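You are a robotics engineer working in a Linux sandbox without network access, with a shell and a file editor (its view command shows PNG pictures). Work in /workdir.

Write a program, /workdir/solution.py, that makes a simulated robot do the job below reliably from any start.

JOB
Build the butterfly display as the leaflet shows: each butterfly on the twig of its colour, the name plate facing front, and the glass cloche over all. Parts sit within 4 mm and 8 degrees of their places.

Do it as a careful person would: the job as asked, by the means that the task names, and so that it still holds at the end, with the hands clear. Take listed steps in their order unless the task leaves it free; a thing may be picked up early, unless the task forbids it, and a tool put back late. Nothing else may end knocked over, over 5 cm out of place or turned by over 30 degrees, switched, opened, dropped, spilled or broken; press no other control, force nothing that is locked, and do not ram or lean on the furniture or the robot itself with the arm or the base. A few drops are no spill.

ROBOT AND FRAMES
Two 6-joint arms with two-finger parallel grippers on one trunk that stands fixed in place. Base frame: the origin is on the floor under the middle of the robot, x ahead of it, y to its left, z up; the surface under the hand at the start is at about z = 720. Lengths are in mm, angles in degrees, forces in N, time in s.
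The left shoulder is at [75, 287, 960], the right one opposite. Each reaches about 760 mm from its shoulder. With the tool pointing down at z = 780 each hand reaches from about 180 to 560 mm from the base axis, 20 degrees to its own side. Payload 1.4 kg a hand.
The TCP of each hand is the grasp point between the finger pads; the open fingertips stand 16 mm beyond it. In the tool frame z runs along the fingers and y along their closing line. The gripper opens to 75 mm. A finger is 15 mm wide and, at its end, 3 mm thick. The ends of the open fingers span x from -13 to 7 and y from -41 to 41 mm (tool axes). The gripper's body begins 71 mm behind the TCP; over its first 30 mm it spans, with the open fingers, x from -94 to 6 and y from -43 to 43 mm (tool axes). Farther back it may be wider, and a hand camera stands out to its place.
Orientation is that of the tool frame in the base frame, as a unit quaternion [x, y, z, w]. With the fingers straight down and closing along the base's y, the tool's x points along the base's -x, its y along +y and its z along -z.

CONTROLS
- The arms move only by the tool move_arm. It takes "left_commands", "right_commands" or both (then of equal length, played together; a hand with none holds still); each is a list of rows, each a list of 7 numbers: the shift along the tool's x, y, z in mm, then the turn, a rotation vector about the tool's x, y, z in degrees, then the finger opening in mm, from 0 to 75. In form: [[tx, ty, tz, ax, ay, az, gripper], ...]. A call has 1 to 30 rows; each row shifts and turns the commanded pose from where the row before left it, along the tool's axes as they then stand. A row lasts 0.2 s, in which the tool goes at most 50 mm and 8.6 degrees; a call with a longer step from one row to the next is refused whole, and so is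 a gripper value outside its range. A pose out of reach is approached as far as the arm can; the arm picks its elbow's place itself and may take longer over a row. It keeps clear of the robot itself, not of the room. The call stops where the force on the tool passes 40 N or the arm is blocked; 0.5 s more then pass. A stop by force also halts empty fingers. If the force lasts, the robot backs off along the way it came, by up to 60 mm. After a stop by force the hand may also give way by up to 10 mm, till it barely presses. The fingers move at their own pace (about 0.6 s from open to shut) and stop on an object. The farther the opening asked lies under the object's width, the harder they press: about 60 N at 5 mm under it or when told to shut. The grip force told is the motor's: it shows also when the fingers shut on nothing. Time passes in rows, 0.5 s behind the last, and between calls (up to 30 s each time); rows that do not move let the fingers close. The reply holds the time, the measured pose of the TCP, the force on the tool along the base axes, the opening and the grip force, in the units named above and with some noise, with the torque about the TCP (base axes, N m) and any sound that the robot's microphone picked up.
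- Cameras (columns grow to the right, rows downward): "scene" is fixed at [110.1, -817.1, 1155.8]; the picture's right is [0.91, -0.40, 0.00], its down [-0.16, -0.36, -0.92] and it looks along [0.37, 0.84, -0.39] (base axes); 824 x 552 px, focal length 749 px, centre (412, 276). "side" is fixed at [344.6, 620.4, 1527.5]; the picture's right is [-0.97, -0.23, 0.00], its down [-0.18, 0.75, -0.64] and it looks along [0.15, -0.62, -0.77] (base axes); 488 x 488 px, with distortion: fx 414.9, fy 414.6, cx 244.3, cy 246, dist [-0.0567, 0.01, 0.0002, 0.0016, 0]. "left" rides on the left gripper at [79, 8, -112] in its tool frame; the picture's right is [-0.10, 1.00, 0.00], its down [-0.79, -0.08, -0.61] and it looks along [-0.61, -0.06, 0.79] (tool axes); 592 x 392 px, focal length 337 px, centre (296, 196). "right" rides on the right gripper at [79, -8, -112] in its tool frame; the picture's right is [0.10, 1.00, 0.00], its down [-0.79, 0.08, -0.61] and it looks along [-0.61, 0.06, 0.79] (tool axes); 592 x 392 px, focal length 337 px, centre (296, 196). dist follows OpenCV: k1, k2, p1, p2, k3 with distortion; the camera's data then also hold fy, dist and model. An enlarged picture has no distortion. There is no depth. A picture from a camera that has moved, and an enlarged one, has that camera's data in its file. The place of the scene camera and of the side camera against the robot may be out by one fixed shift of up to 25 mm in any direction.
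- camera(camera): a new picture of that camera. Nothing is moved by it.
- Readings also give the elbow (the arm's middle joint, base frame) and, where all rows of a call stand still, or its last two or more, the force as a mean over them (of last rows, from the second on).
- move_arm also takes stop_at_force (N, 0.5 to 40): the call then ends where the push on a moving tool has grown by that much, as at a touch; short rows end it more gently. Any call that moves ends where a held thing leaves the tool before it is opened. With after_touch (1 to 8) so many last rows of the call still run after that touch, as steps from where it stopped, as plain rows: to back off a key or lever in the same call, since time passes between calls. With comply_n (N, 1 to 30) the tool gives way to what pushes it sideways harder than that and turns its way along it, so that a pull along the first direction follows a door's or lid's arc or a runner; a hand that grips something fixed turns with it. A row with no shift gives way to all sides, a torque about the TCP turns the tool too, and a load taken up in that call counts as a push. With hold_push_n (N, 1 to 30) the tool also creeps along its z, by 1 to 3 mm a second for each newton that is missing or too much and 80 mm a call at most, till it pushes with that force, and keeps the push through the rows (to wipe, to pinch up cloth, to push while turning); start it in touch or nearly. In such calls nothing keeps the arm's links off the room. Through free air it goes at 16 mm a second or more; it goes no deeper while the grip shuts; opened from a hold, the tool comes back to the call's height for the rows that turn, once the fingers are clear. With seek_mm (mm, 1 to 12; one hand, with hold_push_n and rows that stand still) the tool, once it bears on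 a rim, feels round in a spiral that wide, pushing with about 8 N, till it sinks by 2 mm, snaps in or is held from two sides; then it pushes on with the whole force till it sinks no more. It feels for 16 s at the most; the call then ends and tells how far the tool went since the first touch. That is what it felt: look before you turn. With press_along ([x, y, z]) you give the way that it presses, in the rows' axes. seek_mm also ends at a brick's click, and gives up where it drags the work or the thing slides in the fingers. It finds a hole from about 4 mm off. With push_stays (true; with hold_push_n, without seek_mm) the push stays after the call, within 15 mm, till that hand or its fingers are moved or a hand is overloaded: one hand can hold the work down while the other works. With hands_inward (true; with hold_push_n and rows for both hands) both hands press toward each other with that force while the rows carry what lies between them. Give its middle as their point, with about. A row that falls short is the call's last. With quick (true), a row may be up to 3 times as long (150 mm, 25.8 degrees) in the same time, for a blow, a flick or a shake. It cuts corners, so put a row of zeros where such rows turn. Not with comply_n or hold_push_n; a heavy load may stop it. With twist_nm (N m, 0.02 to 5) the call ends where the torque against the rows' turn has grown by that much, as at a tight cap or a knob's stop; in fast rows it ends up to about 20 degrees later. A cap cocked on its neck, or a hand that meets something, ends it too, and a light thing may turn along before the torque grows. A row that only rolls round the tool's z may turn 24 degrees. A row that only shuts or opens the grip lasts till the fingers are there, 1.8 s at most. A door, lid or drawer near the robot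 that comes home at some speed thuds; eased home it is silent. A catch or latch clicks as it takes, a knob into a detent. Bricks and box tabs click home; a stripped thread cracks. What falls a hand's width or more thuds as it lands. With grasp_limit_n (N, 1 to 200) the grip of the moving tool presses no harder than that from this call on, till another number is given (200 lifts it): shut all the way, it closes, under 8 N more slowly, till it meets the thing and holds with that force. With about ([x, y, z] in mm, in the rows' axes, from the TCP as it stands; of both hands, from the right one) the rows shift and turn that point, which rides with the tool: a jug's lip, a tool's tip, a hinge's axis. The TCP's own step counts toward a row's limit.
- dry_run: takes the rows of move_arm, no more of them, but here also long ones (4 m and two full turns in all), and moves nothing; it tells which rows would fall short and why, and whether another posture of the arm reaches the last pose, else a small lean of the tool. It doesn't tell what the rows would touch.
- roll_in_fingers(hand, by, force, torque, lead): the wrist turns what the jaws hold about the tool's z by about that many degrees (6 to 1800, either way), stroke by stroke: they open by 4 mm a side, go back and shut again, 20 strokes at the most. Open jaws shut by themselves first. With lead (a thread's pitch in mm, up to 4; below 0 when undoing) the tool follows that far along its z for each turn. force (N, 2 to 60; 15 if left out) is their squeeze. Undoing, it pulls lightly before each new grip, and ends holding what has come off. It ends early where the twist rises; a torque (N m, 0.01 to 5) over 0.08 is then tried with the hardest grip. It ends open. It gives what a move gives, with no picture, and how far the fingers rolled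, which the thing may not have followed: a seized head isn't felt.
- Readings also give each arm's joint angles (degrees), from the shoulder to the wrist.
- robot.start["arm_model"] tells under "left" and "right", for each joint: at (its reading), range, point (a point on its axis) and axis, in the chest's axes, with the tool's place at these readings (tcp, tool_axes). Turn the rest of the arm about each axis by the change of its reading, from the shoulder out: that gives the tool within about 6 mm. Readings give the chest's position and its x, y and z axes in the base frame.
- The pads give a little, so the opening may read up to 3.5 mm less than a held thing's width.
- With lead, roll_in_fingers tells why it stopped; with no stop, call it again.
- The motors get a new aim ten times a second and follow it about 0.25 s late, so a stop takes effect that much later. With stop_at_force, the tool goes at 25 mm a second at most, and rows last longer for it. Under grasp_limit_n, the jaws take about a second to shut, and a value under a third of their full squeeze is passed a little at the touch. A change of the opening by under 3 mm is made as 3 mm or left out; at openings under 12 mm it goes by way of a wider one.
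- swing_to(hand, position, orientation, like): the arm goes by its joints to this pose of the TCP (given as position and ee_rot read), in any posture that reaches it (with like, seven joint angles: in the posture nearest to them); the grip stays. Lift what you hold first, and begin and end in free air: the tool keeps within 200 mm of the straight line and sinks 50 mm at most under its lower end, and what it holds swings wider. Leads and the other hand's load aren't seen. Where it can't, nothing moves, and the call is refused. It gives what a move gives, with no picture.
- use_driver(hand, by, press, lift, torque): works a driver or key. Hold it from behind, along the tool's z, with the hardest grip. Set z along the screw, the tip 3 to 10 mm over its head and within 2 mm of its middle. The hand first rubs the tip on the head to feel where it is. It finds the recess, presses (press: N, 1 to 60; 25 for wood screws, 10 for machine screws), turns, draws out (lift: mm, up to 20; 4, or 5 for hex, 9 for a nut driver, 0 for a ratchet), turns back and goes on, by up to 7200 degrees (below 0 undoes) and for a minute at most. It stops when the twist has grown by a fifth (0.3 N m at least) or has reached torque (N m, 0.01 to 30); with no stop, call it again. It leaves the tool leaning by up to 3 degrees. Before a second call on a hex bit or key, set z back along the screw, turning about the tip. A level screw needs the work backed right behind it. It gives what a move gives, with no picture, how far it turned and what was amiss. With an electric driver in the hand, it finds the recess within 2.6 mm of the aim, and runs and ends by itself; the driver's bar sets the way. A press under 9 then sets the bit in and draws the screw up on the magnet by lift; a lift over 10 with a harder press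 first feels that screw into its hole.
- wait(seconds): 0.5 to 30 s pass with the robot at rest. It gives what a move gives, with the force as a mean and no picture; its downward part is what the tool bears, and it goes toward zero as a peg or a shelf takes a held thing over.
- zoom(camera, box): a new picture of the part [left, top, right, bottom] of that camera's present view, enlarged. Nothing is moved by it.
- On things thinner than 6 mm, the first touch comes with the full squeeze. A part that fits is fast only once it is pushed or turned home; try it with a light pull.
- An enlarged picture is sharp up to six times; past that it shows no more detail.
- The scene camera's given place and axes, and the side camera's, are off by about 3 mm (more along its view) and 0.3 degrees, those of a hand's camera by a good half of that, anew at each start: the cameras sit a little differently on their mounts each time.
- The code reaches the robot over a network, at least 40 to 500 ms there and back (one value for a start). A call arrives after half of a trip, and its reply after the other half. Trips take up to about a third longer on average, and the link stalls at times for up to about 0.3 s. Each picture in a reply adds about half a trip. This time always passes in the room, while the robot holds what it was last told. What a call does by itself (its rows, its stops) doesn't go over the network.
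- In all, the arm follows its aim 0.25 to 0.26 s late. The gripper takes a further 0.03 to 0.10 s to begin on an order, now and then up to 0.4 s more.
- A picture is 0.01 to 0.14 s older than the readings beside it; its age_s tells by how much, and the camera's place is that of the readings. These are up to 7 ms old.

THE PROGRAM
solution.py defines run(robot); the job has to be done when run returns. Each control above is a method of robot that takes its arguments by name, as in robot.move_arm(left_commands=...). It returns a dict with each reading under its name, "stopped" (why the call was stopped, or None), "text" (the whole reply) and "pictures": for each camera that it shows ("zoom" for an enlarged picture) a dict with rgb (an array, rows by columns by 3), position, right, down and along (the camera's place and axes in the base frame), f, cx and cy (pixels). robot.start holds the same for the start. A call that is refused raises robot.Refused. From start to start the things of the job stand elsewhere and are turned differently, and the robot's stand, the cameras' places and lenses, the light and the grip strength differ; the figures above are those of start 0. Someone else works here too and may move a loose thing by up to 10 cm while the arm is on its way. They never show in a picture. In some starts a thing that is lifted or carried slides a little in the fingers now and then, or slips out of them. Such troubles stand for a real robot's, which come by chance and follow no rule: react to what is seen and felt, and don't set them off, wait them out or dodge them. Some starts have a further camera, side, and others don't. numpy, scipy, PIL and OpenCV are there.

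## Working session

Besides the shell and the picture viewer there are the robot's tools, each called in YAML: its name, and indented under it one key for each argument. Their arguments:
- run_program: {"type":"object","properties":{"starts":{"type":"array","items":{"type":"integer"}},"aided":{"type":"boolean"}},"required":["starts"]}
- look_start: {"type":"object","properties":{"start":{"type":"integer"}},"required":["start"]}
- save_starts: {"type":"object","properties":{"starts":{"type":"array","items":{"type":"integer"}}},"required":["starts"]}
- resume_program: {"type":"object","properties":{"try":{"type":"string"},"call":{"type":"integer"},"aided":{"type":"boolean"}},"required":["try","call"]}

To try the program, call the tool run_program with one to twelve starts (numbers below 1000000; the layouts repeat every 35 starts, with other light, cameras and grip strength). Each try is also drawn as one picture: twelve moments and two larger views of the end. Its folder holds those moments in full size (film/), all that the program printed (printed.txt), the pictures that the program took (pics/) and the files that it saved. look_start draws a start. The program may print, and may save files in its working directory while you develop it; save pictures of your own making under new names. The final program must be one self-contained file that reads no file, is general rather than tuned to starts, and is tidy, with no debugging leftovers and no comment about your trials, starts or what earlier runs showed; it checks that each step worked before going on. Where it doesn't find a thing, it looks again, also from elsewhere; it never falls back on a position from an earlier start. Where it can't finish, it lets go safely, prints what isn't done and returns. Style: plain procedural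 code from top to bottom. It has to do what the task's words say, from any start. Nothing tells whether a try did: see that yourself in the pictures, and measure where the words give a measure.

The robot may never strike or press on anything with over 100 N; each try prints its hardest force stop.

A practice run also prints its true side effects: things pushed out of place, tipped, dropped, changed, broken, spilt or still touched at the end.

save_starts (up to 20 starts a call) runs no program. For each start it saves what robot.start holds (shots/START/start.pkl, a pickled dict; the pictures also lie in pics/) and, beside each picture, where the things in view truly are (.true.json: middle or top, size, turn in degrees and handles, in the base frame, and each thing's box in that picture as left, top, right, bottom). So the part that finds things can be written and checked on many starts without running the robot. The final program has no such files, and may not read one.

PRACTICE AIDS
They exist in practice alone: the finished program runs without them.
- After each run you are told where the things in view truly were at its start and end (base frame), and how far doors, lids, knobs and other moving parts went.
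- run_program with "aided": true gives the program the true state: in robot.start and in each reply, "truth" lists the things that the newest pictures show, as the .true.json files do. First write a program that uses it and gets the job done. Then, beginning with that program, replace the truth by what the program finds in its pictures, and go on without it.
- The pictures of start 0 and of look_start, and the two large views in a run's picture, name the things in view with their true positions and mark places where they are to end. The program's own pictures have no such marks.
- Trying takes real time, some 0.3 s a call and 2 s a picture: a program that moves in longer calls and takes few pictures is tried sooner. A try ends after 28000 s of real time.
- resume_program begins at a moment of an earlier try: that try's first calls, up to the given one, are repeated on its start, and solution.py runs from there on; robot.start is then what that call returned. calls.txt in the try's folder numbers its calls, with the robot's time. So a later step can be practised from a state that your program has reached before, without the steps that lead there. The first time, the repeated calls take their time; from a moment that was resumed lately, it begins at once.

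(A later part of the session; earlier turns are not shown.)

```bash
cd /workdir; wc -l src/*.py
```

```text
   229 src/a_geometry.py
   233 src/b_shapes.py
   329 src/c_vision.py
   289 src/d_motion.py
   168 src/e_looking.py
   361 src/f_finding.py
   230 src/g_planning.py
   402 src/h_handling.py
    77 src/z_main.py
  2318 total
```

run_program:
  starts: [74,123,106,110,115,121]

```text
start 74: the program ran to its end; ended at 1275 s after 901 calls; force stops 0; side effects: none; picture: runs/035_start74/film.png
truly, at the start (base frame, mm): round cloche base middle [479.0, -51.0, 747.0], turned -92.0 degrees; lower branch middle [417.0, 142.0, 765.0], turned -92.0 degrees; blue butterfly middle [449.0, -310.0, 763.0], turned -92.0 degrees; orange butterfly middle [522.0, -343.0, 763.0], turned -92.0 degrees; white butterfly middle [372.0, -352.0, 763.0], turned -92.0 degrees; green butterfly middle [528.0, -193.0, 763.0], turned -92.0 degrees; upper branch middle [557.0, 126.0, 768.0], turned -92.0 degrees; yellow butterfly middle [369.0, -427.0, 763.0], turned -92.0 degrees; red butterfly middle [525.0, -268.0, 763.0], turned -92.0 degrees; pink butterfly middle [375.0, -277.0, 763.0], turned -92.0 degrees; teal butterfly middle [446.0, -385.0, 763.0], turned -92.0 degrees; purple butterfly middle [451.0, -235.0, 763.0], turned -92.0 degrees; snail shell middle [451.0, 463.0, 731.0], turned 35.0 degrees; toadstool middle [342.0, 269.0, 750.0], turned -174.0 degrees; fir cone middle [425.0, 340.0, 751.0], turned 113.0 degrees; butterfly name plate middle [339.0, -45.0, 748.0], turned -92.0 degrees
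truly, at the end (base frame, mm): round cloche base middle [479.0, -51.0, 747.0], turned -92.0 degrees; lower branch middle [499.0, -52.0, 784.0], turned -93.0 degrees; blue butterfly middle [487.0, 2.0, 816.0], turned -94.0 degrees; orange butterfly middle [479.0, -104.0, 816.0], turned -92.0 degrees; white butterfly middle [524.0, -26.0, 816.0], turned -93.0 degrees; green butterfly middle [521.0, -77.0, 816.0], turned -92.0 degrees; upper branch middle [480.0, -51.0, 837.0], turned -92.0 degrees; yellow butterfly middle [456.0, -19.0, 870.0], turned -92.0 degrees; red butterfly middle [455.0, -79.0, 870.0], turned -93.0 degrees; pink butterfly middle [504.0, -18.0, 870.0], turned -94.0 degrees; teal butterfly middle [502.0, -87.0, 870.0], turned -92.0 degrees; purple butterfly middle [484.0, -52.0, 889.0], turned -95.0 degrees; snail shell middle [445.0, -49.0, 773.0], turned -127.0 degrees; toadstool middle [446.0, -7.0, 778.0], turned -47.0 degrees; fir cone middle [443.0, -92.0, 779.0], turned 21.0 degrees; butterfly name plate middle [419.0, -48.0, 771.0], turned -92.0 degrees

start 123: the program ran to its end; ended at 1696 s after 1086 calls; force stops 0; side effects: none; picture: runs/035_start123/film.png
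truly, at the start (base frame, mm): round cloche base middle [563.0, -52.0, 747.0], turned -89.0 degrees; lower branch middle [564.0, 128.0, 759.0], turned -88.0 degrees; blue butterfly middle [547.0, -312.0, 763.0], turned -89.0 degrees; orange butterfly middle [622.0, -341.0, 763.0], turned -89.0 degrees; white butterfly middle [472.0, -358.0, 763.0], turned -89.0 degrees; green butterfly middle [620.0, -191.0, 763.0], turned -89.0 degrees; upper branch middle [397.0, 227.0, 764.0], turned -87.0 degrees; yellow butterfly middle [473.0, -433.0, 763.0], turned -89.0 degrees; red butterfly middle [621.0, -266.0, 763.0], turned -89.0 degrees; pink butterfly middle [471.0, -283.0, 763.0], turned -89.0 degrees; teal butterfly middle [548.0, -387.0, 763.0], turned -89.0 degrees; purple butterfly middle [546.0, -237.0, 763.0], turned -89.0 degrees; snail shell middle [486.0, 306.0, 744.0], turned 79.0 degrees; toadstool middle [572.0, 417.0, 741.0], turned -112.0 degrees; fir cone middle [528.0, 423.0, 742.0], turned -108.0 degrees; butterfly name plate middle [423.0, -54.0, 748.0], turned -89.0 degrees
truly, at the end (base frame, mm): round cloche base middle [563.0, -52.0, 747.0], turned -89.0 degrees; lower branch middle [583.0, -52.0, 784.0], turned -88.0 degrees; blue butterfly middle [566.0, 1.0, 816.0], turned -86.0 degrees; orange butterfly middle [567.0, -106.0, 816.0], turned -88.0 degrees; white butterfly middle [608.0, -27.0, 816.0], turned -88.0 degrees; green butterfly middle [607.0, -76.0, 816.0], turned -87.0 degrees; upper branch middle [565.0, -53.0, 837.0], turned -89.0 degrees; yellow butterfly middle [542.0, -24.0, 870.0], turned -89.0 degrees; red butterfly middle [541.0, -82.0, 870.0], turned -87.0 degrees; pink butterfly middle [589.0, -17.0, 870.0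], turned -85.0 degrees; teal butterfly middle [589.0, -86.0, 870.0], turned -89.0 degrees; purple butterfly middle [569.0, -54.0, 889.0], turned -86.0 degrees; snail shell middle [529.0, -52.0, 773.0], turned 105.0 degrees; toadstool middle [529.0, -10.0, 778.0], turned -136.0 degrees; fir cone middle [530.0, -96.0, 779.0], turned 145.0 degrees; butterfly name plate middle [504.0, -53.0, 771.0], turned -90.0 degrees

start 106: the program ran to its end; ended at 1260 s after 934 calls; force stops 0; side effects: none; picture: runs/035_start106/film.png
truly, at the start (base frame, mm): round cloche base middle [523.0, -104.0, 747.0], turned -89.0 degrees; lower branch middle [529.0, 69.0, 748.0], turned -95.0 degrees; blue butterfly middle [506.0, -364.0, 763.0], turned -89.0 degrees; orange butterfly middle [582.0, -393.0, 763.0], turned -89.0 degrees; white butterfly middle [432.0, -410.0, 763.0], turned -89.0 degrees; green butterfly middle [580.0, -243.0, 763.0], turned -89.0 degrees; upper branch middle [637.0, 86.0, 764.0], turned 137.0 degrees; yellow butterfly middle [433.0, -485.0, 763.0], turned -89.0 degrees; red butterfly middle [581.0, -318.0, 763.0], turned -89.0 degrees; pink butterfly middle [431.0, -335.0, 763.0], turned -89.0 degrees; teal butterfly middle [507.0, -439.0, 763.0], turned -89.0 degrees; purple butterfly middle [505.0, -289.0, 763.0], turned -89.0 degrees; snail shell middle [448.0, 162.0, 744.0], turned 126.0 degrees; toadstool middle [375.0, 246.0, 750.0], turned 94.0 degrees; fir cone middle [374.0, 309.0, 751.0], turned -114.0 degrees; butterfly name plate middle [383.0, -106.0, 748.0], turned -89.0 degrees
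truly, at the end (base frame, mm): round cloche base middle [523.0, -104.0, 747.0], turned -89.0 degrees; lower branch middle [543.0, -103.0, 784.0], turned -89.0 degrees; blue butterfly middle [524.0, -51.0, 816.0], turned -90.0 degrees; orange butterfly middle [527.0, -157.0, 816.0], turned -90.0 degrees; white butterfly middle [565.0, -77.0, 816.0], turned -89.0 degrees; green butterfly middle [569.0, -129.0, 816.0], turned -89.0 degrees; upper branch middle [524.0, -103.0, 837.0], turned -89.0 degrees; yellow butterfly middle [501.0, -72.0, 870.0], turned -90.0 degrees; red butterfly middle [501.0, -132.0, 870.0], turned -88.0 degrees; pink butterfly middle [548.0, -67.0, 870.0], turned -87.0 degrees; teal butterfly middle [550.0, -136.0, 870.0], turned -90.0 degrees; purple butterfly middle [526.0, -101.0, 889.0], turned -89.0 degrees; snail shell middle [489.0, -105.0, 773.0], turned 105.0 degrees; toadstool middle [488.0, -61.0, 778.0], turned 1.0 degrees; fir cone middle [489.0, -147.0, 779.0], turned 105.0 degrees; butterfly name plate middle [463.0, -104.0, 771.0], turned -89.0 degrees

start 110: the program ran to its end; ended at 1349 s after 987 calls; force stops 0; side effects: none; picture: runs/035_start110/film.png
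truly, at the start (base frame, mm): round cloche base middle [522.0, 0.0, 747.0], turned -90.0 degrees; lower branch middle [453.0, 190.0, 765.0], turned -90.0 degrees; blue butterfly middle [502.0, -260.0, 763.0], turned -90.0 degrees; orange butterfly middle [577.0, -290.0, 763.0], turned -90.0 degrees; white butterfly middle [427.0, -305.0, 763.0], turned -90.0 degrees; green butterfly middle [577.0, -140.0, 763.0], turned -90.0 degrees; upper branch middle [594.0, 180.0, 768.0], turned -90.0 degrees; yellow butterfly middle [427.0, -380.0, 763.0], turned -90.0 degrees; red butterfly middle [577.0, -215.0, 763.0], turned -90.0 degrees; pink butterfly middle [427.0, -230.0, 763.0], turned -90.0 degrees; teal butterfly middle [502.0, -335.0, 763.0], turned -90.0 degrees; purple butterfly middle [502.0, -185.0, 763.0], turned -90.0 degrees; snail shell middle [530.0, 216.0, 744.0], turned -84.0 degrees; toadstool middle [449.0, 378.0, 750.0], turned 149.0 degrees; fir cone middle [478.0, 480.0, 742.0], turned 51.0 degrees; butterfly name plate middle [382.0, 0.0, 748.0], turned -90.0 degrees
truly, at the end (base frame, mm): round cloche base middle [522.0, 0.0, 747.0], turned -90.0 degrees; lower branch middle [542.0, 0.0, 784.0], turned -90.0 degrees; blue butterfly middle [526.0, 53.0, 816.0], turned -90.0 degrees; orange butterfly middle [525.0, -51.0, 816.0], turned -86.0 degrees; white butterfly middle [565.0, 25.0, 816.0], turned -88.0 degrees; green butterfly middle [566.0, -24.0, 816.0], turned -89.0 degrees; upper branch middle [524.0, -1.0, 837.0], turned -90.0 degrees; yellow butterfly middle [498.0, 28.0, 870.0], turned -87.0 degrees; red butterfly middle [500.0, -30.0, 870.0], turned -86.0 degrees; pink butterfly middle [548.0, 32.0, 870.0], turned -91.0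 degrees; teal butterfly middle [549.0, -35.0, 870.0], turned -90.0 degrees; purple butterfly middle [526.0, -2.0, 889.0], turned -87.0 degrees; snail shell middle [489.0, 0.0, 773.0], turned -53.0 degrees; toadstool middle [488.0, 43.0, 778.0], turned -116.0 degrees; fir cone middle [488.0, -43.0, 779.0], turned 80.0 degrees; butterfly name plate middle [462.0, 0.0, 771.0], turned -90.0 degrees

start 115: the program ran to its end; ended at 1340 s after 937 calls; force stops 0; side effects: none; picture: runs/035_start115/film.png
truly, at the start (base frame, mm): round cloche base middle [522.0, 0.0, 747.0], turned -90.0 degrees; lower branch middle [490.0, 177.0, 754.0], turned 149.0 degrees; blue butterfly middle [502.0, -260.0, 763.0], turned -90.0 degrees; orange butterfly middle [577.0, -290.0, 763.0], turned -90.0 degrees; white butterfly middle [427.0, -305.0, 763.0], turned -90.0 degrees; green butterfly middle [577.0, -140.0, 763.0], turned -90.0 degrees; upper branch middle [594.0, 180.0, 768.0], turned -90.0 degrees; yellow butterfly middle [427.0, -380.0, 763.0], turned -90.0 degrees; red butterfly middle [577.0, -215.0, 763.0], turned -90.0 degrees; pink butterfly middle [427.0, -230.0, 763.0], turned -90.0 degrees; teal butterfly middle [502.0, -335.0, 763.0], turned -90.0 degrees; purple butterfly middle [502.0, -185.0, 763.0], turned -90.0 degrees; snail shell middle [484.0, 465.0, 735.0], turned 51.0 degrees; toadstool middle [371.0, 297.0, 750.0], turned 171.0 degrees; fir cone middle [408.0, 473.0, 742.0], turned 39.0 degrees; butterfly name plate middle [382.0, 0.0, 748.0], turned -90.0 degrees
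truly, at the end (base frame, mm): round cloche base middle [522.0, 0.0, 747.0], turned -90.0 degrees; lower branch middle [543.0, 0.0, 784.0], turned -91.0 degrees; blue butterfly middle [527.0, 50.0, 816.0], turned -91.0 degrees; orange butterfly middle [525.0, -51.0, 816.0], turned -87.0 degrees; white butterfly middle [568.0, 25.0, 816.0], turned -96.0 degrees; green butterfly middle [568.0, -27.0, 816.0], turned -91.0 degrees; upper branch middle [524.0, 0.0, 837.0], turned -89.0 degrees; yellow butterfly middle [499.0, 31.0, 870.0], turned -88.0 degrees; red butterfly middle [501.0, -30.0, 870.0], turned -91.0 degrees; pink butterfly middle [547.0, 33.0, 870.0], turned -91.0 degrees; teal butterfly middle [547.0, -33.0, 870.0], turned -89.0 degrees; purple butterfly middle [525.0, 1.0, 889.0], turned -83.0 degrees; snail shell middle [488.0, -1.0, 773.0], turned 20.0 degrees; toadstool middle [488.0, 43.0, 778.0], turned -95.0 degrees; fir cone middle [488.0, -43.0, 779.0], turned -145.0 degrees; butterfly name plate middle [462.0, 0.0, 771.0], turned -90.0 degrees

start 121: the program ran to its end; ended at 989 s after 704 calls; force stops 0; side effects: none; picture: runs/035_start121/film.png
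truly, at the start (base frame, mm): round cloche base middle [478.0, -54.0, 747.0], turned -90.0 degrees; lower branch middle [409.0, 136.0, 765.0], turned -90.0 degrees; blue butterfly middle [458.0, -314.0, 763.0], turned -90.0 degrees; orange butterfly middle [533.0, -344.0, 763.0], turned -90.0 degrees; white butterfly middle [383.0, -359.0, 763.0], turned -90.0 degrees; green butterfly middle [533.0, -194.0, 763.0], turned -90.0 degrees; upper branch middle [550.0, 126.0, 768.0], turned -90.0 degrees; yellow butterfly middle [383.0, -434.0, 763.0], turned -90.0 degrees; red butterfly middle [533.0, -269.0, 763.0], turned -90.0 degrees; pink butterfly middle [383.0, -284.0, 763.0], turned -90.0 degrees; teal butterfly middle [458.0, -389.0, 763.0], turned -90.0 degrees; purple butterfly middle [458.0, -239.0, 763.0], turned -90.0 degrees; snail shell middle [376.0, 416.0, 735.0], turned -12.0 degrees; toadstool middle [338.0, 197.0, 750.0], turned 72.0 degrees; fir cone middle [339.0, 406.0, 742.0], turned 27.0 degrees; butterfly name plate middle [338.0, -54.0, 748.0], turned -90.0 degrees
truly, at the end (base frame, mm): round cloche base middle [478.0, -54.0, 747.0], turned -90.0 degrees; lower branch middle [499.0, -54.0, 784.0], turned -90.0 degrees; blue butterfly middle [483.0, -4.0, 816.0], turned -89.0 degrees; orange butterfly middle [484.0, -106.0, 816.0], turned -91.0 degrees; white butterfly middle [525.0, -29.0, 816.0], turned -89.0 degrees; green butterfly middle [524.0, -79.0, 816.0], turned -91.0 degrees; upper branch middle [550.0, 126.0, 768.0], turned -90.0 degrees; yellow butterfly middle [383.0, -434.0, 763.0], turned -90.0 degrees; red butterfly middle [533.0, -269.0, 763.0], turned -90.0 degrees; pink butterfly middle [383.0, -284.0, 763.0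], turned -90.0 degrees; teal butterfly middle [458.0, -389.0, 763.0], turned -90.0 degrees; purple butterfly middle [458.0, -239.0, 763.0], turned -90.0 degrees; snail shell middle [444.0, -54.0, 773.0], turned -3.0 degrees; toadstool middle [444.0, -12.0, 778.0], turned 104.0 degrees; fir cone middle [444.0, -97.0, 779.0], turned -167.0 degrees; butterfly name plate middle [418.0, -54.0, 771.0], turned -90.0 degrees
abort at name plate
```

```bash
cd /workdir; for s in 74 123 106 110 115 121; do echo == $s; grep -hE "DROP|PRINT|ABORT| ! |STOP|is_seated cloche True" runs/035_start$s/log.txt | cut -c1-200; done
```

```text
== 74
[270 422s] PRINT name plate: it does not go in; trying again
[298 455s] PRINT name plate: it does not go in; trying again
[899 1270s] is_seated cloche True [ 0.6 -0.8  0.3  0.   0.   0. ] (0.0s)
[901 1275s] PRINT The display is complete.
[901 1275s] PRINT calls 901 robot time 1275 real 2014 cpu 153 rss 506
== 123
[282 463s] plan lower branch merit -28 left [ 40 -25  41] y-45 p-30 STOP [-85. 190. -32.  -0.  -0. -90.] (2.1s)
[317 519s] PRINT lower branch: it does not sit in the fingers as expected; trying again
[319 524s] plan lower branch merit -20 left [ 43 -26  48] y-45 p-29 STOP [-150.  127.  -36.    0.   -0.  -90.] (2.2s)
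[479 769s] PRINT white butterfly: a pose is out of the right arm's reach; trying again
[561 874s] plan orange butterfly merit -45 right [ 0  0 20] y101 p-5 STOP [ -95. -305.  -31.    0.    0.  180.] (2.3s)
[736 1155s] PRINT pink butterfly: it does not go in; trying again
[801 1243s] PRINT yellow butterfly: a pose is out of the right arm's reach
[1084 1689s] is_seated cloche True [ 0.3 -0.5  0.1  0.   0.  -0. ] (0.0s)
[1086 1695s] PRINT The display is complete.
[1086 1695s] PRINT calls 1086 robot time 1695 real 2476 cpu 203 rss 503
== 106
[519 694s] plan upper branch merit -21 left [-1  0 64] y150 p45 STOP [-150.  113.  -36.   -0.   -0.   87.] (6.2s)
[932 1254s] is_seated cloche True [ 0.3 -1.8  0.   0.   0.   0. ] (0.0s)
[934 1260s] PRINT The display is complete.
[934 1260s] PRINT calls 934 robot time 1260 real 1952 cpu 158 rss 516
== 110
[220 345s] PRINT toadstool: it does not sit in the fingers as expected; trying again
[516 712s] PRINT orange butterfly: it does not go in; trying again
[730 1010s] PRINT purple butterfly: it does not go in; trying again
[985 1343s] is_seated cloche True [ 0.6 -2.1 -0.5  0.   0.   0. ] (0.0s)
[987 1349s] PRINT The display is complete.
[987 1349s] PRINT calls 987 robot time 1349 real 2086 cpu 205 rss 509
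== 115
[180 295s]    ! left None ['heard: thud, thud']
[182 297s] PRINT toadstool: it is no longer where it was
[282 436s] plan lower branch merit -20 left [ 0  3 47] y90 p30 STOP [-177.   99.  -34.  -28.   21.   -6.] (1.8s)
[465 682s] PRINT green butterfly: it does not go in; trying again
[805 1143s] PRINT red butterfly: it does not go in; trying again
[935 1334s] is_seated cloche True [ 1.6 -0.8 -0.4  0.   0.   0. ] (0.0s)
[937 1340s] PRINT The display is complete.
[937 1340s] PRINT calls 937 robot time 1340 real 2061 cpu 175 rss 502
== 121
[265 388s] PRINT name plate: it does not go in; trying again
[582 796s] PRINT name plate: no grip reaches both the part and its seat
[648 904s] PRINT name plate: the fingers did not shut on it
[681 951s] PRINT name plate: no grip reaches both the part and its seat
[704 988s] PRINT name plate: no grip reaches both the part and its seat
[704 988s] ABORT
[704 988s] PRINT calls 704 robot time 988 real 1414 cpu 133 rss 513
```

```bash
cd /workdir && cat src/h_handling.py src/z_main.py
```

```text
# ---------------------------------------------------------------- handling

HOVER, EMPTY, GENTLE_GRIP, FULL_GRIP, CLOCHE_MASS = 12.0, 0.4, 40, 200, 0.54
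HELD_DOUBTS = {"cloche": (3, 3, 3, 1.5, 1.5, 0.1), **dict.fromkeys(BUTTERFLIES, (2, 2, 2, 4, 4, 0.2))}
CLOCHE_STAGES = (185, 150, 104, 60, 24)


def check_hold(cell, arm):
    """Notices when the fingers have lost their part, or when it has slid down and they have it by a thinner place."""
    name = arm["holds"]
    if name and arm["width"] < EMPTY:
        cell["hints"][name] = place = tool_of(arm)[:2, 3]
        if name == "cloche":
            seat = seat_of(cell, name)[:3, 3]
            cell["poses"][name] = shift(seat if norm(place - seat[:2]) < 30 else np.r_[place, TRAY])
        arm.update(holds=None, load=0.0)
        raise Trouble("it is not in the fingers")
    if name and arm["width"] < arm["gripped"] - 5:
        slid = shift(0, 0, -30 if name in BUTTERFLIES else -10) @ held_pose(arm)
        arm.update(held=inv(tool_of(arm)) @ slid, gripped=arm["width"])


def back_off(cell, arm):
    """Opens the fingers a little and draws the hand back along them."""
    set_fingers(cell, arm, min(max(arm["width"], arm["gripped"]) + SPARE_OPENING - 2, OPEN))
    tool = tool_of(arm)
    for back, speed in ((14, 0.15), (BACK_OFF, 0.4)):
        nudge(cell, arm, tool @ shift(0, 0, -back), speed=speed)


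def lift(cell, arm, height):
    """Raises the held part straight up, slowly at first."""
    start, done = arm["joints"], 0
    while done < height:
        done = min(done + (40 if done else 16), height)
        drive(cell, arm, arm["aim"] + raised(arm, start, done) - arm["joints"], 0.3 if done > 16 else 0.15)
        check_hold(cell, arm)


def glance(cell, arm, name, pose):
    """A part's pose as one picture by the hand before it shows it; a rough outline does not tell its distance."""
    (point, radius), doubt = focus_of(name, pose, 8), (2.5, 0.1) if name == "cloche" else (2, 0.5)
    picture = photograph(cell, arm, point, radius)
    if len(outline(picture, name, pose, standing_pieces(cell, [name]))[0]) < 20:
        return pose
    seen, rating = match(cell, [picture], name, pose, doubt)
    if rating < 0.45:
        for step in ring(4.5, 0, sides=8) @ picture["pose"][:3, :3].T:
            other, other_rating = match(cell, [picture], name, shift(step) @ pose, doubt)
            if other_rating - 0.1 > rating:
                seen, rating = other, other_rating - 0.1
    if rating < 0.3:
        raise Trouble("it is no longer where it was")
    view = unit(point - picture["pose"][:3, 3]) * (name in ("snail", "fir cone"))
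    return shift(view * (view @ (point - middle_of(name, seen)))) @ seen


def take(cell, name, move):
    """Grips a part as planned, unless the last looks on the way show it seated."""
    arm, pose = cell["arms"][move["hand"]], cell["poses"][name]
    grip = move["aim"] @ move["tool"]
    arm.update(opening=min(move["width"] + SPARE_OPENING, OPEN), gripped=move["width"])
    travel(cell, arm, motor_joints(arm, pose @ grip @ shift(0, 0, -BACK_OFF)))
    for back in (BACK_OFF, 20):
        settle(cell, arm, pose @ grip @ shift(0, 0, -back), 2.5)
        pose = glance(cell, arm, name, pose)
    cell["poses"][name] = pose
    if is_seated(cell, name):
        return nudge(cell, arm, pose @ grip @ shift(0, 0, -BACK_OFF))
    settle(cell, arm, pose @ grip @ shift(0, 0, -7), 1.5, 2)
    settle(cell, arm, pose @ grip, 1.0)
    set_fingers(cell, arm, 0.0, grasp_limit_n=FULL_GRIP if name == "cloche" else GENTLE_GRIP)
    if not max(move["width"] - 4.5, EMPTY) < arm["width"] < move["width"] + 4:
        back_off(cell, arm)
        raise Trouble("the fingers did not shut on it")
    if name in BUTTERFLIES:
        set_fingers(cell, arm, 0.0, grasp_limit_n=FULL_GRIP)
    arm.update(holds=name, held=inv(tool_of(arm)) @ pose @ move["aim"], drift=np.zeros(3), watched=np.zeros(3),
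               gripped=arm["width"], load=CLOCHE_MASS * (name == "cloche"))
    cell["poses"].pop(name)


def watch(cell, arm, points, distances):
    """Brings the other hand's camera to a new side from which it sees these points.

    It looks along the fingers' closing line if it can, as their own camera looks across that.
    """
    watcher, middle = other_arm(cell, arm), points.mean(axis=0)
    joints, eyes = viewpoints(watcher, middle, distances, (0, 12, 24, 34, 44, 54))
    blockers = standing_pieces(cell) + arm_pieces(arm, arm["joints"], arm["width"])
    blockers += placed_pieces(arm["holds"], held_pose(arm))
    blind, views = np.mean([hidden(point, eyes, blockers) for point in points], axis=0), unit(eyes - middle)
    if arm["holds"] == "cloche":
        slant = 60 * (unit(views[:, :2]) @ unit(arm["watched"][:2])) ** 2 + 60 * np.abs(views[:, 2] - 0.6)
    else:
        slant = 9 / (0.15 + (views @ tool_of(arm)[:3, 1]) ** 2) + 10 * views[:, 2]
        slant += 15 * (views @ arm["watched"] > 0.96)
    costs = (70 * blind + slant + norm(eyes - middle) / 25 + np.abs(joints - watcher["joints"]).max(axis=1) / 15
             + RANDOM.uniform(0, 3, len(eyes)))
    if not go_to_best(cell, watcher, joints, costs, 35) and arm["holds"] == "cloche":
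        raise Trouble("the other hand finds no place to watch from")
    arm["watched"] = unit((tool_of(watcher) @ watcher["camera"])[:3, 3] - middle)


def watch_rim(cell, arm):
    watch(cell, arm, apply(held_pose(arm), ring(82, 0, sides=12)) * (1, 1, 0.7), (340, 400, 460))


def pictures_of(cell, arm, seat):
    """Pictures of the held part and its seat: by its own hand's camera, then by the other's."""
    name, pose, watcher = arm["holds"], held_pose(arm), other_arm(cell, arm)
    if name != "cloche":
        point = (middle_of(name, pose) + seat[:3, 3]) / 2
        return [photograph(cell, each, point, SHAPES[name]["radius"] + 25) for each in (arm, watcher)]
    point, radius = (pose[:3, 3] + seat[:3, 3]) / 2, 90 + 0.35 * (pose[2, 3] - seat[2, 3])
    pictures = [photograph(cell, arm, *focus_of(name, pose, 8)), photograph(cell, watcher, point, radius)]
    watch_rim(cell, arm)
    return pictures + [photograph(cell, watcher, point, radius)]


def shares_found(fit):
    """For each picture of a fit, the share of the outline that was found; little outline counts as mostly found."""
    return (fit["found"] + 7) / (fit["sought"] + 10)


def fit_held(cell, pictures, name, start):
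    """Fits a held part near a pose; the farther off a fit lies, the better its outline has to match.

    Outline that a fit puts out of sight counts as not found.
    """
    doubt, small = np.array(HELD_DOUBTS.get(name, (2, 2, 2, 4, 4, 4))), name != "cloche"
    blockers, top = standing_pieces(cell), apply(start, 1.4 * SHAPES[name]["middle"])
    expected = [0.8 * len(outline(picture, name, start, blockers)[0]) for picture in pictures]

    def merit(fit):
        change, share = inv(start) @ fit["pose"], fit["found"].sum() / (fit["sought"].sum() + 10)
        return share + shares_found(fit).mean() - 0.04 * np.sqrt(norm(change[:3, 3]) + tilt_of(change))

    def best_from(poses, widening):
        poses = [*poses, search(pictures, name, [start], widening * doubt, blockers)[0]]
        fits = [fit_edges(pictures, name, pose, doubt, blockers, slack=TIGHT) for pose in poses]
        return max((dict(fit, sought=np.maximum(fit["sought"], expected)) for fit in fits), key=merit)

    tipped = moved(start, np.r_[4 * np.eye(6)[3:5], -4 * np.eye(6)[3:5]], top)
    along_view = shift(np.outer((-8, -4, 4, 8), unit(top - pictures[0]["pose"][:3, 3]))) @ start
    best = best_from([start, *tipped, *along_view] if small else [start], 1)
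    for widening in (2, 3, 4):
        if shares_found(best).min() < (0.6 if small else 0.4):
            fit = best_from(shift(np.outer((-5, 5), (widening - 1) * UP)) @ start if small else [], widening)
            best = fit if merit(fit) > merit(best) + 0.1 else best
    return best


def observe(cell, arm, host, place):
    """The held part's pose against its host as the cameras see it, and how far the arm's readings are out."""
    name, read = arm["holds"], held_pose(arm)
    taken = pictures_of(cell, arm, cell["poses"][host] @ place)
    taken[0]["pose"] = shift(arm["drift"]) @ taken[0]["pose"]
    pictures = registered(cell, taken, host, placed_pieces(name, read))
    if not pictures and host != "tray":
        raise HostMissing("the %s is not seen where it was" % host)
    if host in STANDS and pictures[0]["adrift"]:
        raise Trouble("its own hand's camera does not make out the %s" % host)
    pictures = pictures or taken
    change = apply(pictures[0]["pose"] @ inv(taken[0]["pose"]), read[:3, 3]) - read[:3, 3]
    for picture in pictures[1:]:
        picture["other_arm"] = [(piece, shift(arm["drift"] + change) @ pose) for piece, pose in picture["other_arm"]]
    fit = fit_held(cell, pictures, name, shift(change) @ read)
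    if fit["support"] < 0.33 or (name != "cloche" and shares_found(fit).min() < 0.35):
        raise Trouble("it does not sit in the fingers as expected")
    return fit["pose"], arm["drift"] + change


def measure(cell, arm, host, place):
    """Notes how the part is seen to sit in the fingers; gives the change in mm and degrees."""
    before = held_pose(arm)
    pose, arm["drift"] = observe(cell, arm, host, place)
    arm["held"] = inv(tool_of(arm)) @ pose
    change = inv(before) @ pose
    return norm(change[:3, 3]), tilt_of(change)


def over(cell, arm, host, place, height):
    """The tool's pose that has the held part at a height over a place on a host."""
    return shift(0, 0, height) @ cell["poses"][host] @ place @ inv(arm["held"])


def line_up(cell, arm, host, place, entry):
    """Brings the held part just over a place on a host, as both cameras see it."""
    if not try_travel(cell, arm, motor_joints(arm, over(cell, arm, host, place, entry + HOVER + 8))):
        travel(cell, arm, motor_joints(arm, over(cell, arm, host, place, entry + HOVER)))
    check_hold(cell, arm)
    settle(cell, arm, over(cell, arm, host, place, entry + HOVER), 2.5, 2)
    rings = [ring(radius, entry + height, sides=5)
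             for radius, height in ((5, 1), (5, HOVER / 2), (5, HOVER), (5, HOVER + 5), (8, HOVER + entry + 2))]
    watch(cell, arm, apply(cell["poses"][host] @ place, np.concatenate(rings)), (230, 280, 340, 420, 520))
    held, levels = arm["held"], []
    for index in range(5):
        distance, angle = measure(cell, arm, host, place)
        levels.append((cell["poses"][host] @ place)[2, 3])
        if levels[-1] < levels[0] - 2:
            arm["held"] = held
            raise Trouble("it presses on the %s" % host)
        stages = np.array([over(cell, arm, host, place, height) for height in (0, entry + 4.5)])
        if angle > 10 or joint_room(rough_joints(arm, stages)).min() < 0:
            raise Trouble("it has turned in the fingers")
        if index and distance < 1 and angle < 1.5:
            break
        settle(cell, arm, over(cell, arm, host, place, entry + 4.5), 1.2, 4)


def line_up_cloche(cell, arm, place):
    """Lowers the cloche over the display by stages, each after looks at its rim from two sides."""
    offset = held_pose(arm)[:3, 3] - (cell["poses"]["base"] @ place)[:3, 3]
    height = offset[2] if norm(offset[:2]) < 20 else CLOCHE_STAGES[0]
    if norm(offset[:2]) >= 20:
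        travel(cell, arm, motor_joints(arm, over(cell, arm, "base", place, height + 3)))
    watch_rim(cell, arm)
    for stage in [height] + [stage for stage in CLOCHE_STAGES if stage < height - 5]:
        for step in np.linspace(height, stage, int((height - stage) / 16) + 2)[1:]:
            settle(cell, arm, over(cell, arm, "base", place, step), 1.5, 3)
        for _ in range(4):
            if measure(cell, arm, "base", place)[0] < 2:
                break
            settle(cell, arm, over(cell, arm, "base", place, stage), 1.2, 4)
        height = stage


def sink(cell, arm, host, place, entry):
    """Lowers the held part into its seat, and sees at two depths that it is going in.

    Once it is in a branch, it takes that to the middle of its play.
    """
    def offset():
        return (inv(goal) @ held_pose(arm))[:3, 3]

    def aim(height, share):
        approach(cell, arm, goal @ shift(0, 0, height) @ inv(arm["held"]), share)
        check_hold(cell, arm)

    def is_seen_down_to(height):
        pose = observe(cell, arm, host, place)[0]
        seen = (inv(cell["poses"][host] @ place) @ pose)[:3, 3]
        return norm(seen[:2]) < 5 and seen[2] < height

    goal = cell["poses"][host] @ place
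    for _ in range(2):
        for index in range(10):
            if norm(offset()[:2]) < 0.45 + 0.07 * index and entry - 0.5 < offset()[2] < entry + 3.5:
                break
            aim(entry + 2, 0.75)
        hovering = arm["aim"]
        for share in (1.0, 0.7):
            if offset()[2] > entry - 4.5 and norm(offset()[:2]) < 3:
                aim(entry - 6, share)
        if offset()[2] < entry - 2:
            break
        drive(cell, arm, hovering, 0.15)
    if offset()[2] < entry - 2 and is_seen_down_to(entry - 2.8):
        middle = (true_seat(cell, host) if host in STANDS else cell["poses"][host]) @ place
        goal = frame(between(goal, middle, 0.6)[:3, :3], middle[:3, 3])
        for share in (1.0, 0.8, 0.8):
            if offset()[2] > 1.5 or (norm(offset()[:2]) > 1.5 and host in STANDS):
                aim(0.3, share)
        for index in range(3):
            if not is_seen_down_to(3.2):
                break
            if host not in STANDS or abs(yaws_of(cell, host)[1]) < 1.8 or index == 2:
                return
            way = (middle - true_seat(cell, host) @ spin(2, yaws_of(cell, host)[1]) @ place)[:2, 3]
            goal[:2, 3] = held_pose(arm)[:2, 3] + way
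            aim(0.3, 1.0)
    drive(cell, arm, hovering, 0.15)
    raise Trouble("it does not go in")


def let_go(cell, arm, pose):
    """Eases the held part's weight off the arm and releases it; it then has this pose."""
    if arm["load"]:
        arm["load"] = 0.0
        for _ in range(2):
            drive(cell, arm, arm["joints"], 0.1)
    cell["poses"][arm["holds"]] = pose
    arm["holds"] = None
    back_off(cell, arm)


def lay(cell, arm, pose):
    """Lays the held part on the tray at this pose, if there is a way there."""
    tool = pose @ inv(arm["held"])
    if not try_travel(cell, arm, motor_joints(arm, shift(0, 0, 25) @ tool)):
        return False
    settle(cell, arm, shift(0, 0, 10) @ tool, 2, 2)
    settle(cell, arm, tool, 1.5, 2)
    let_go(cell, arm, held_pose(arm))
    return True


def put(cell, arm, move):
    """Takes the held part to the end of a planned move and lets go of it there."""
    name = arm["holds"]
    host, entry = SEATS[name][0] if move["final"] else "tray", SEATS[name][2]
    place = inv(cell["poses"][host]) @ move["end"]
    if not move["final"] and height_over_floor(name, move["end"]) < 1:
        if not lay(cell, arm, move["end"]):
            raise Trouble("there is no clear way to where it can be gripped anew")
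        return
    if name == "cloche":
        line_up_cloche(cell, arm, place)
    else:
        line_up(cell, arm, host, place, entry)
    sink(cell, arm, host, place, entry)
    let_go(cell, arm, cell["poses"][host] @ place)


def set_down(cell, arm):
    """Lays the held part on a free place of the tray as it is held, and lets go."""
    name, cloud = arm["holds"], obstacles(cell, arm)
    for spot in free_spots(cloud, 0):
        for yaw, pitch in itertools.product((0, 40, -40), (0, 20, 35)):
            tool = shift(spot) @ pointing(yaw, pitch)
            tool = shift(0, 0, max(-height_over_floor(name, tool @ arm["held"]), TRAY + 22)) @ tool
            if joint_room(rough_joints(arm, tool)) > 3 and gap_at(arm, tool, arm["width"], cloud) > 3:
                if lay(cell, arm, tool @ arm["held"]):
                    return
    raise Trouble("there is no place to set it down")


def is_seated(cell, name):
    """Whether a part is in its seat; a butterfly that has been tried often, or has passed before, may be turned more."""
    error = inv(seat_of(cell, name)) @ cell["poses"][name]
    tilt, yaw, offset = tilt_of(error), np.abs(yaws_of(cell, name)).max(), apply(error, PIVOT) - PIVOT
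    if name == "cloche":
        return norm(offset[:2]) < 5 and offset[2] < 3.2 and tilt < 2
    leeway = np.interp(cell["tries"][name], (1, 6, 9), (5, 6.3, 180)) + 1.5 * (name in cell["done"])
    straight = name in ROUND or yaw < (leeway if name in BUTTERFLIES else 20)
    return norm(offset[:2]) < 4 and offset[2] < 3 and tilt < 10 and straight


def seen_seated(cell, pictures, name):
    """Whether these pictures show a part in its seat."""
    pictures = registered(cell, pictures, SEATS[name][0]) or pictures
    doubt = (2.5, 0.1) if name == "cloche" else (1.5, 3)
    pose, rating = match(cell, pictures, name, cell["poses"][name], doubt, (0.5, 0.08))
    if rating > 0.4:
        cell["poses"][name] = pose
    return rating > 0.4 and is_seated(cell, name)


def recover(cell, arm, move, trouble, attempt):
    """Lifts a part that did not go in; if its host is missing, makes way and looks for the base."""
    name, missing = arm["holds"], isinstance(trouble, HostMissing)
    if norm(held_pose(arm)[:2, 3] - move["end"][:2, 3]) < 25:
        height = CLOCHE_LIFT if name == "cloche" and (missing or attempt > 3) else 30
        lift(cell, arm, move["end"][2, 3] + height - held_pose(arm)[2, 3])
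    if missing:
        if name != "cloche":
            try_travel(cell, arm, REST)
        seek_base(cell)


def deliver(cell, arm, move):
    """Puts the held part down, by new plans if need be; gives the move that did it, or None if it was laid aside."""
    name = arm["holds"]
    for attempt in range(7):
        try:
            put(cell, arm, move)
            return move
        except Trouble as trouble:
            check_hold(cell, arm)
            if not arm["holds"]:
                raise
            print("%s: %s; trying again" % (name, trouble))
            recover(cell, arm, move, trouble, attempt)
        move = plan(cell, name, regrip=attempt > 3)
        if not move:
            break
    return set_down(cell, arm)


def install(cell, name):
    """Moves a part once, into its seat or toward it; tells whether it is then seen seated."""
    locate(cell, name)
    if is_seated(cell, name):
        return True
    if name != "cloche":
        mind_cloche(cell, cell["poses"][name][:3, 3])
    move = plan(cell, name)
    if not move:
        raise Trouble("no grip reaches both the part and its seat")
    arm = cell["arms"][move["hand"]]
    take(cell, name, move)
    if not arm["holds"]:
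        return True
    lift(cell, arm, CLOCHE_LIFT if name == "cloche" else LIFT)
    move = deliver(cell, arm, move)
    if not move or not move["final"]:
        return False
    lookers = [arm] if name == "cloche" else cell["arms"].values()
    return seen_seated(cell, [photograph(cell, each, *focus_of(name, move["end"], 25)) for each in lookers], name)


# --------------------------------------------------------------------- job

STEPS = (("fir cone", "snail", "toadstool", "name plate"),
         ("lower branch",),
         ("blue butterfly", "white butterfly", "green butterfly", "orange butterfly"),
         ("upper branch",),
         ("pink butterfly", "yellow butterfly", "purple butterfly", "teal butterfly", "red butterfly"),
         ("cloche",))
TRIES = 12


def prepare(cell):
    """Finds the base, learns each arm's errors from it and looks where the parts are."""
    for arm in cell["arms"].values():
        follow(cell, arm, [arm["joints"], REST])
    for _ in range(3):
        find_base(cell)
        if all(calibrate(cell, cell["arms"][hand]) for hand in HANDS[::-1]):
            return take_stock(cell)
    raise Trouble("the hand cameras do not see the base well")


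def review(cell):
    """Looks over the display from both sides; small parts that are not seen seated are no longer done."""
    pictures, middle = [], apply(cell["poses"]["base"], (0, 0, 55))
    for arm in cell["arms"].values():
        pictures += look_at(cell, arm, middle, 110, 2, (280, 340, 400))
    follow_base(cell, pictures)
    cell["done"] = [name for name in cell["done"] if name in STANDS or seen_seated(cell, pictures, name)]


def complete(cell, names):
    """Works on these parts until all are seated; a stubborn one waits while the others go in."""
    tries = cell["tries"]
    while any(name not in cell["done"] for name in names):
        name = min((name for name in names if name not in cell["done"]), key=lambda name: tries[name] // 4)
        if tries[name] >= TRIES:
            raise Trouble("the %s would not go into its place" % name)
        tries[name] += 1
        try:
            if install(cell, name):
                cell["done"].append(name)
                if name in STANDS:
                    seat = seat_of(cell, name)
                    cell["poses"][name] = seat @ spin(2, turn_of(inv(seat) @ cell["poses"][name])[2])
        except Trouble as trouble:
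            print("%s: %s" % (name, trouble))
            if holder_of(cell, name):
                raise


def run(robot):
    cell = dict(robot=robot, poses={}, hints={}, done=[], tries=dict.fromkeys(SEATS, 0),
                arms={hand: new_arm(robot.start, hand) for hand in HANDS})
    due = []
    try:
        prepare(cell)
        for step in STEPS:
            due += step
            complete(cell, due)
            if len(step) > 1:
                review(cell)
                complete(cell, due[::-1])
    except (Trouble, robot.Refused) as trouble:
        print("Stopped: %s." % trouble)
    for arm in cell["arms"].values():
        try:
            if arm["holds"]:
                set_down(cell, arm)
            stand_back(cell, arm)
        except (Trouble, robot.Refused) as trouble:
            print("The %s hand is not clear: %s." % (arm["hand"], trouble))
    missing = [name for step in STEPS for name in step
               if name not in cell["done"] or (name not in ROUND and abs(yaws_of(cell, name)[0]) > 8)]
    print("Not done: %s." % ", ".join(missing) if missing else "The display is complete.")
```

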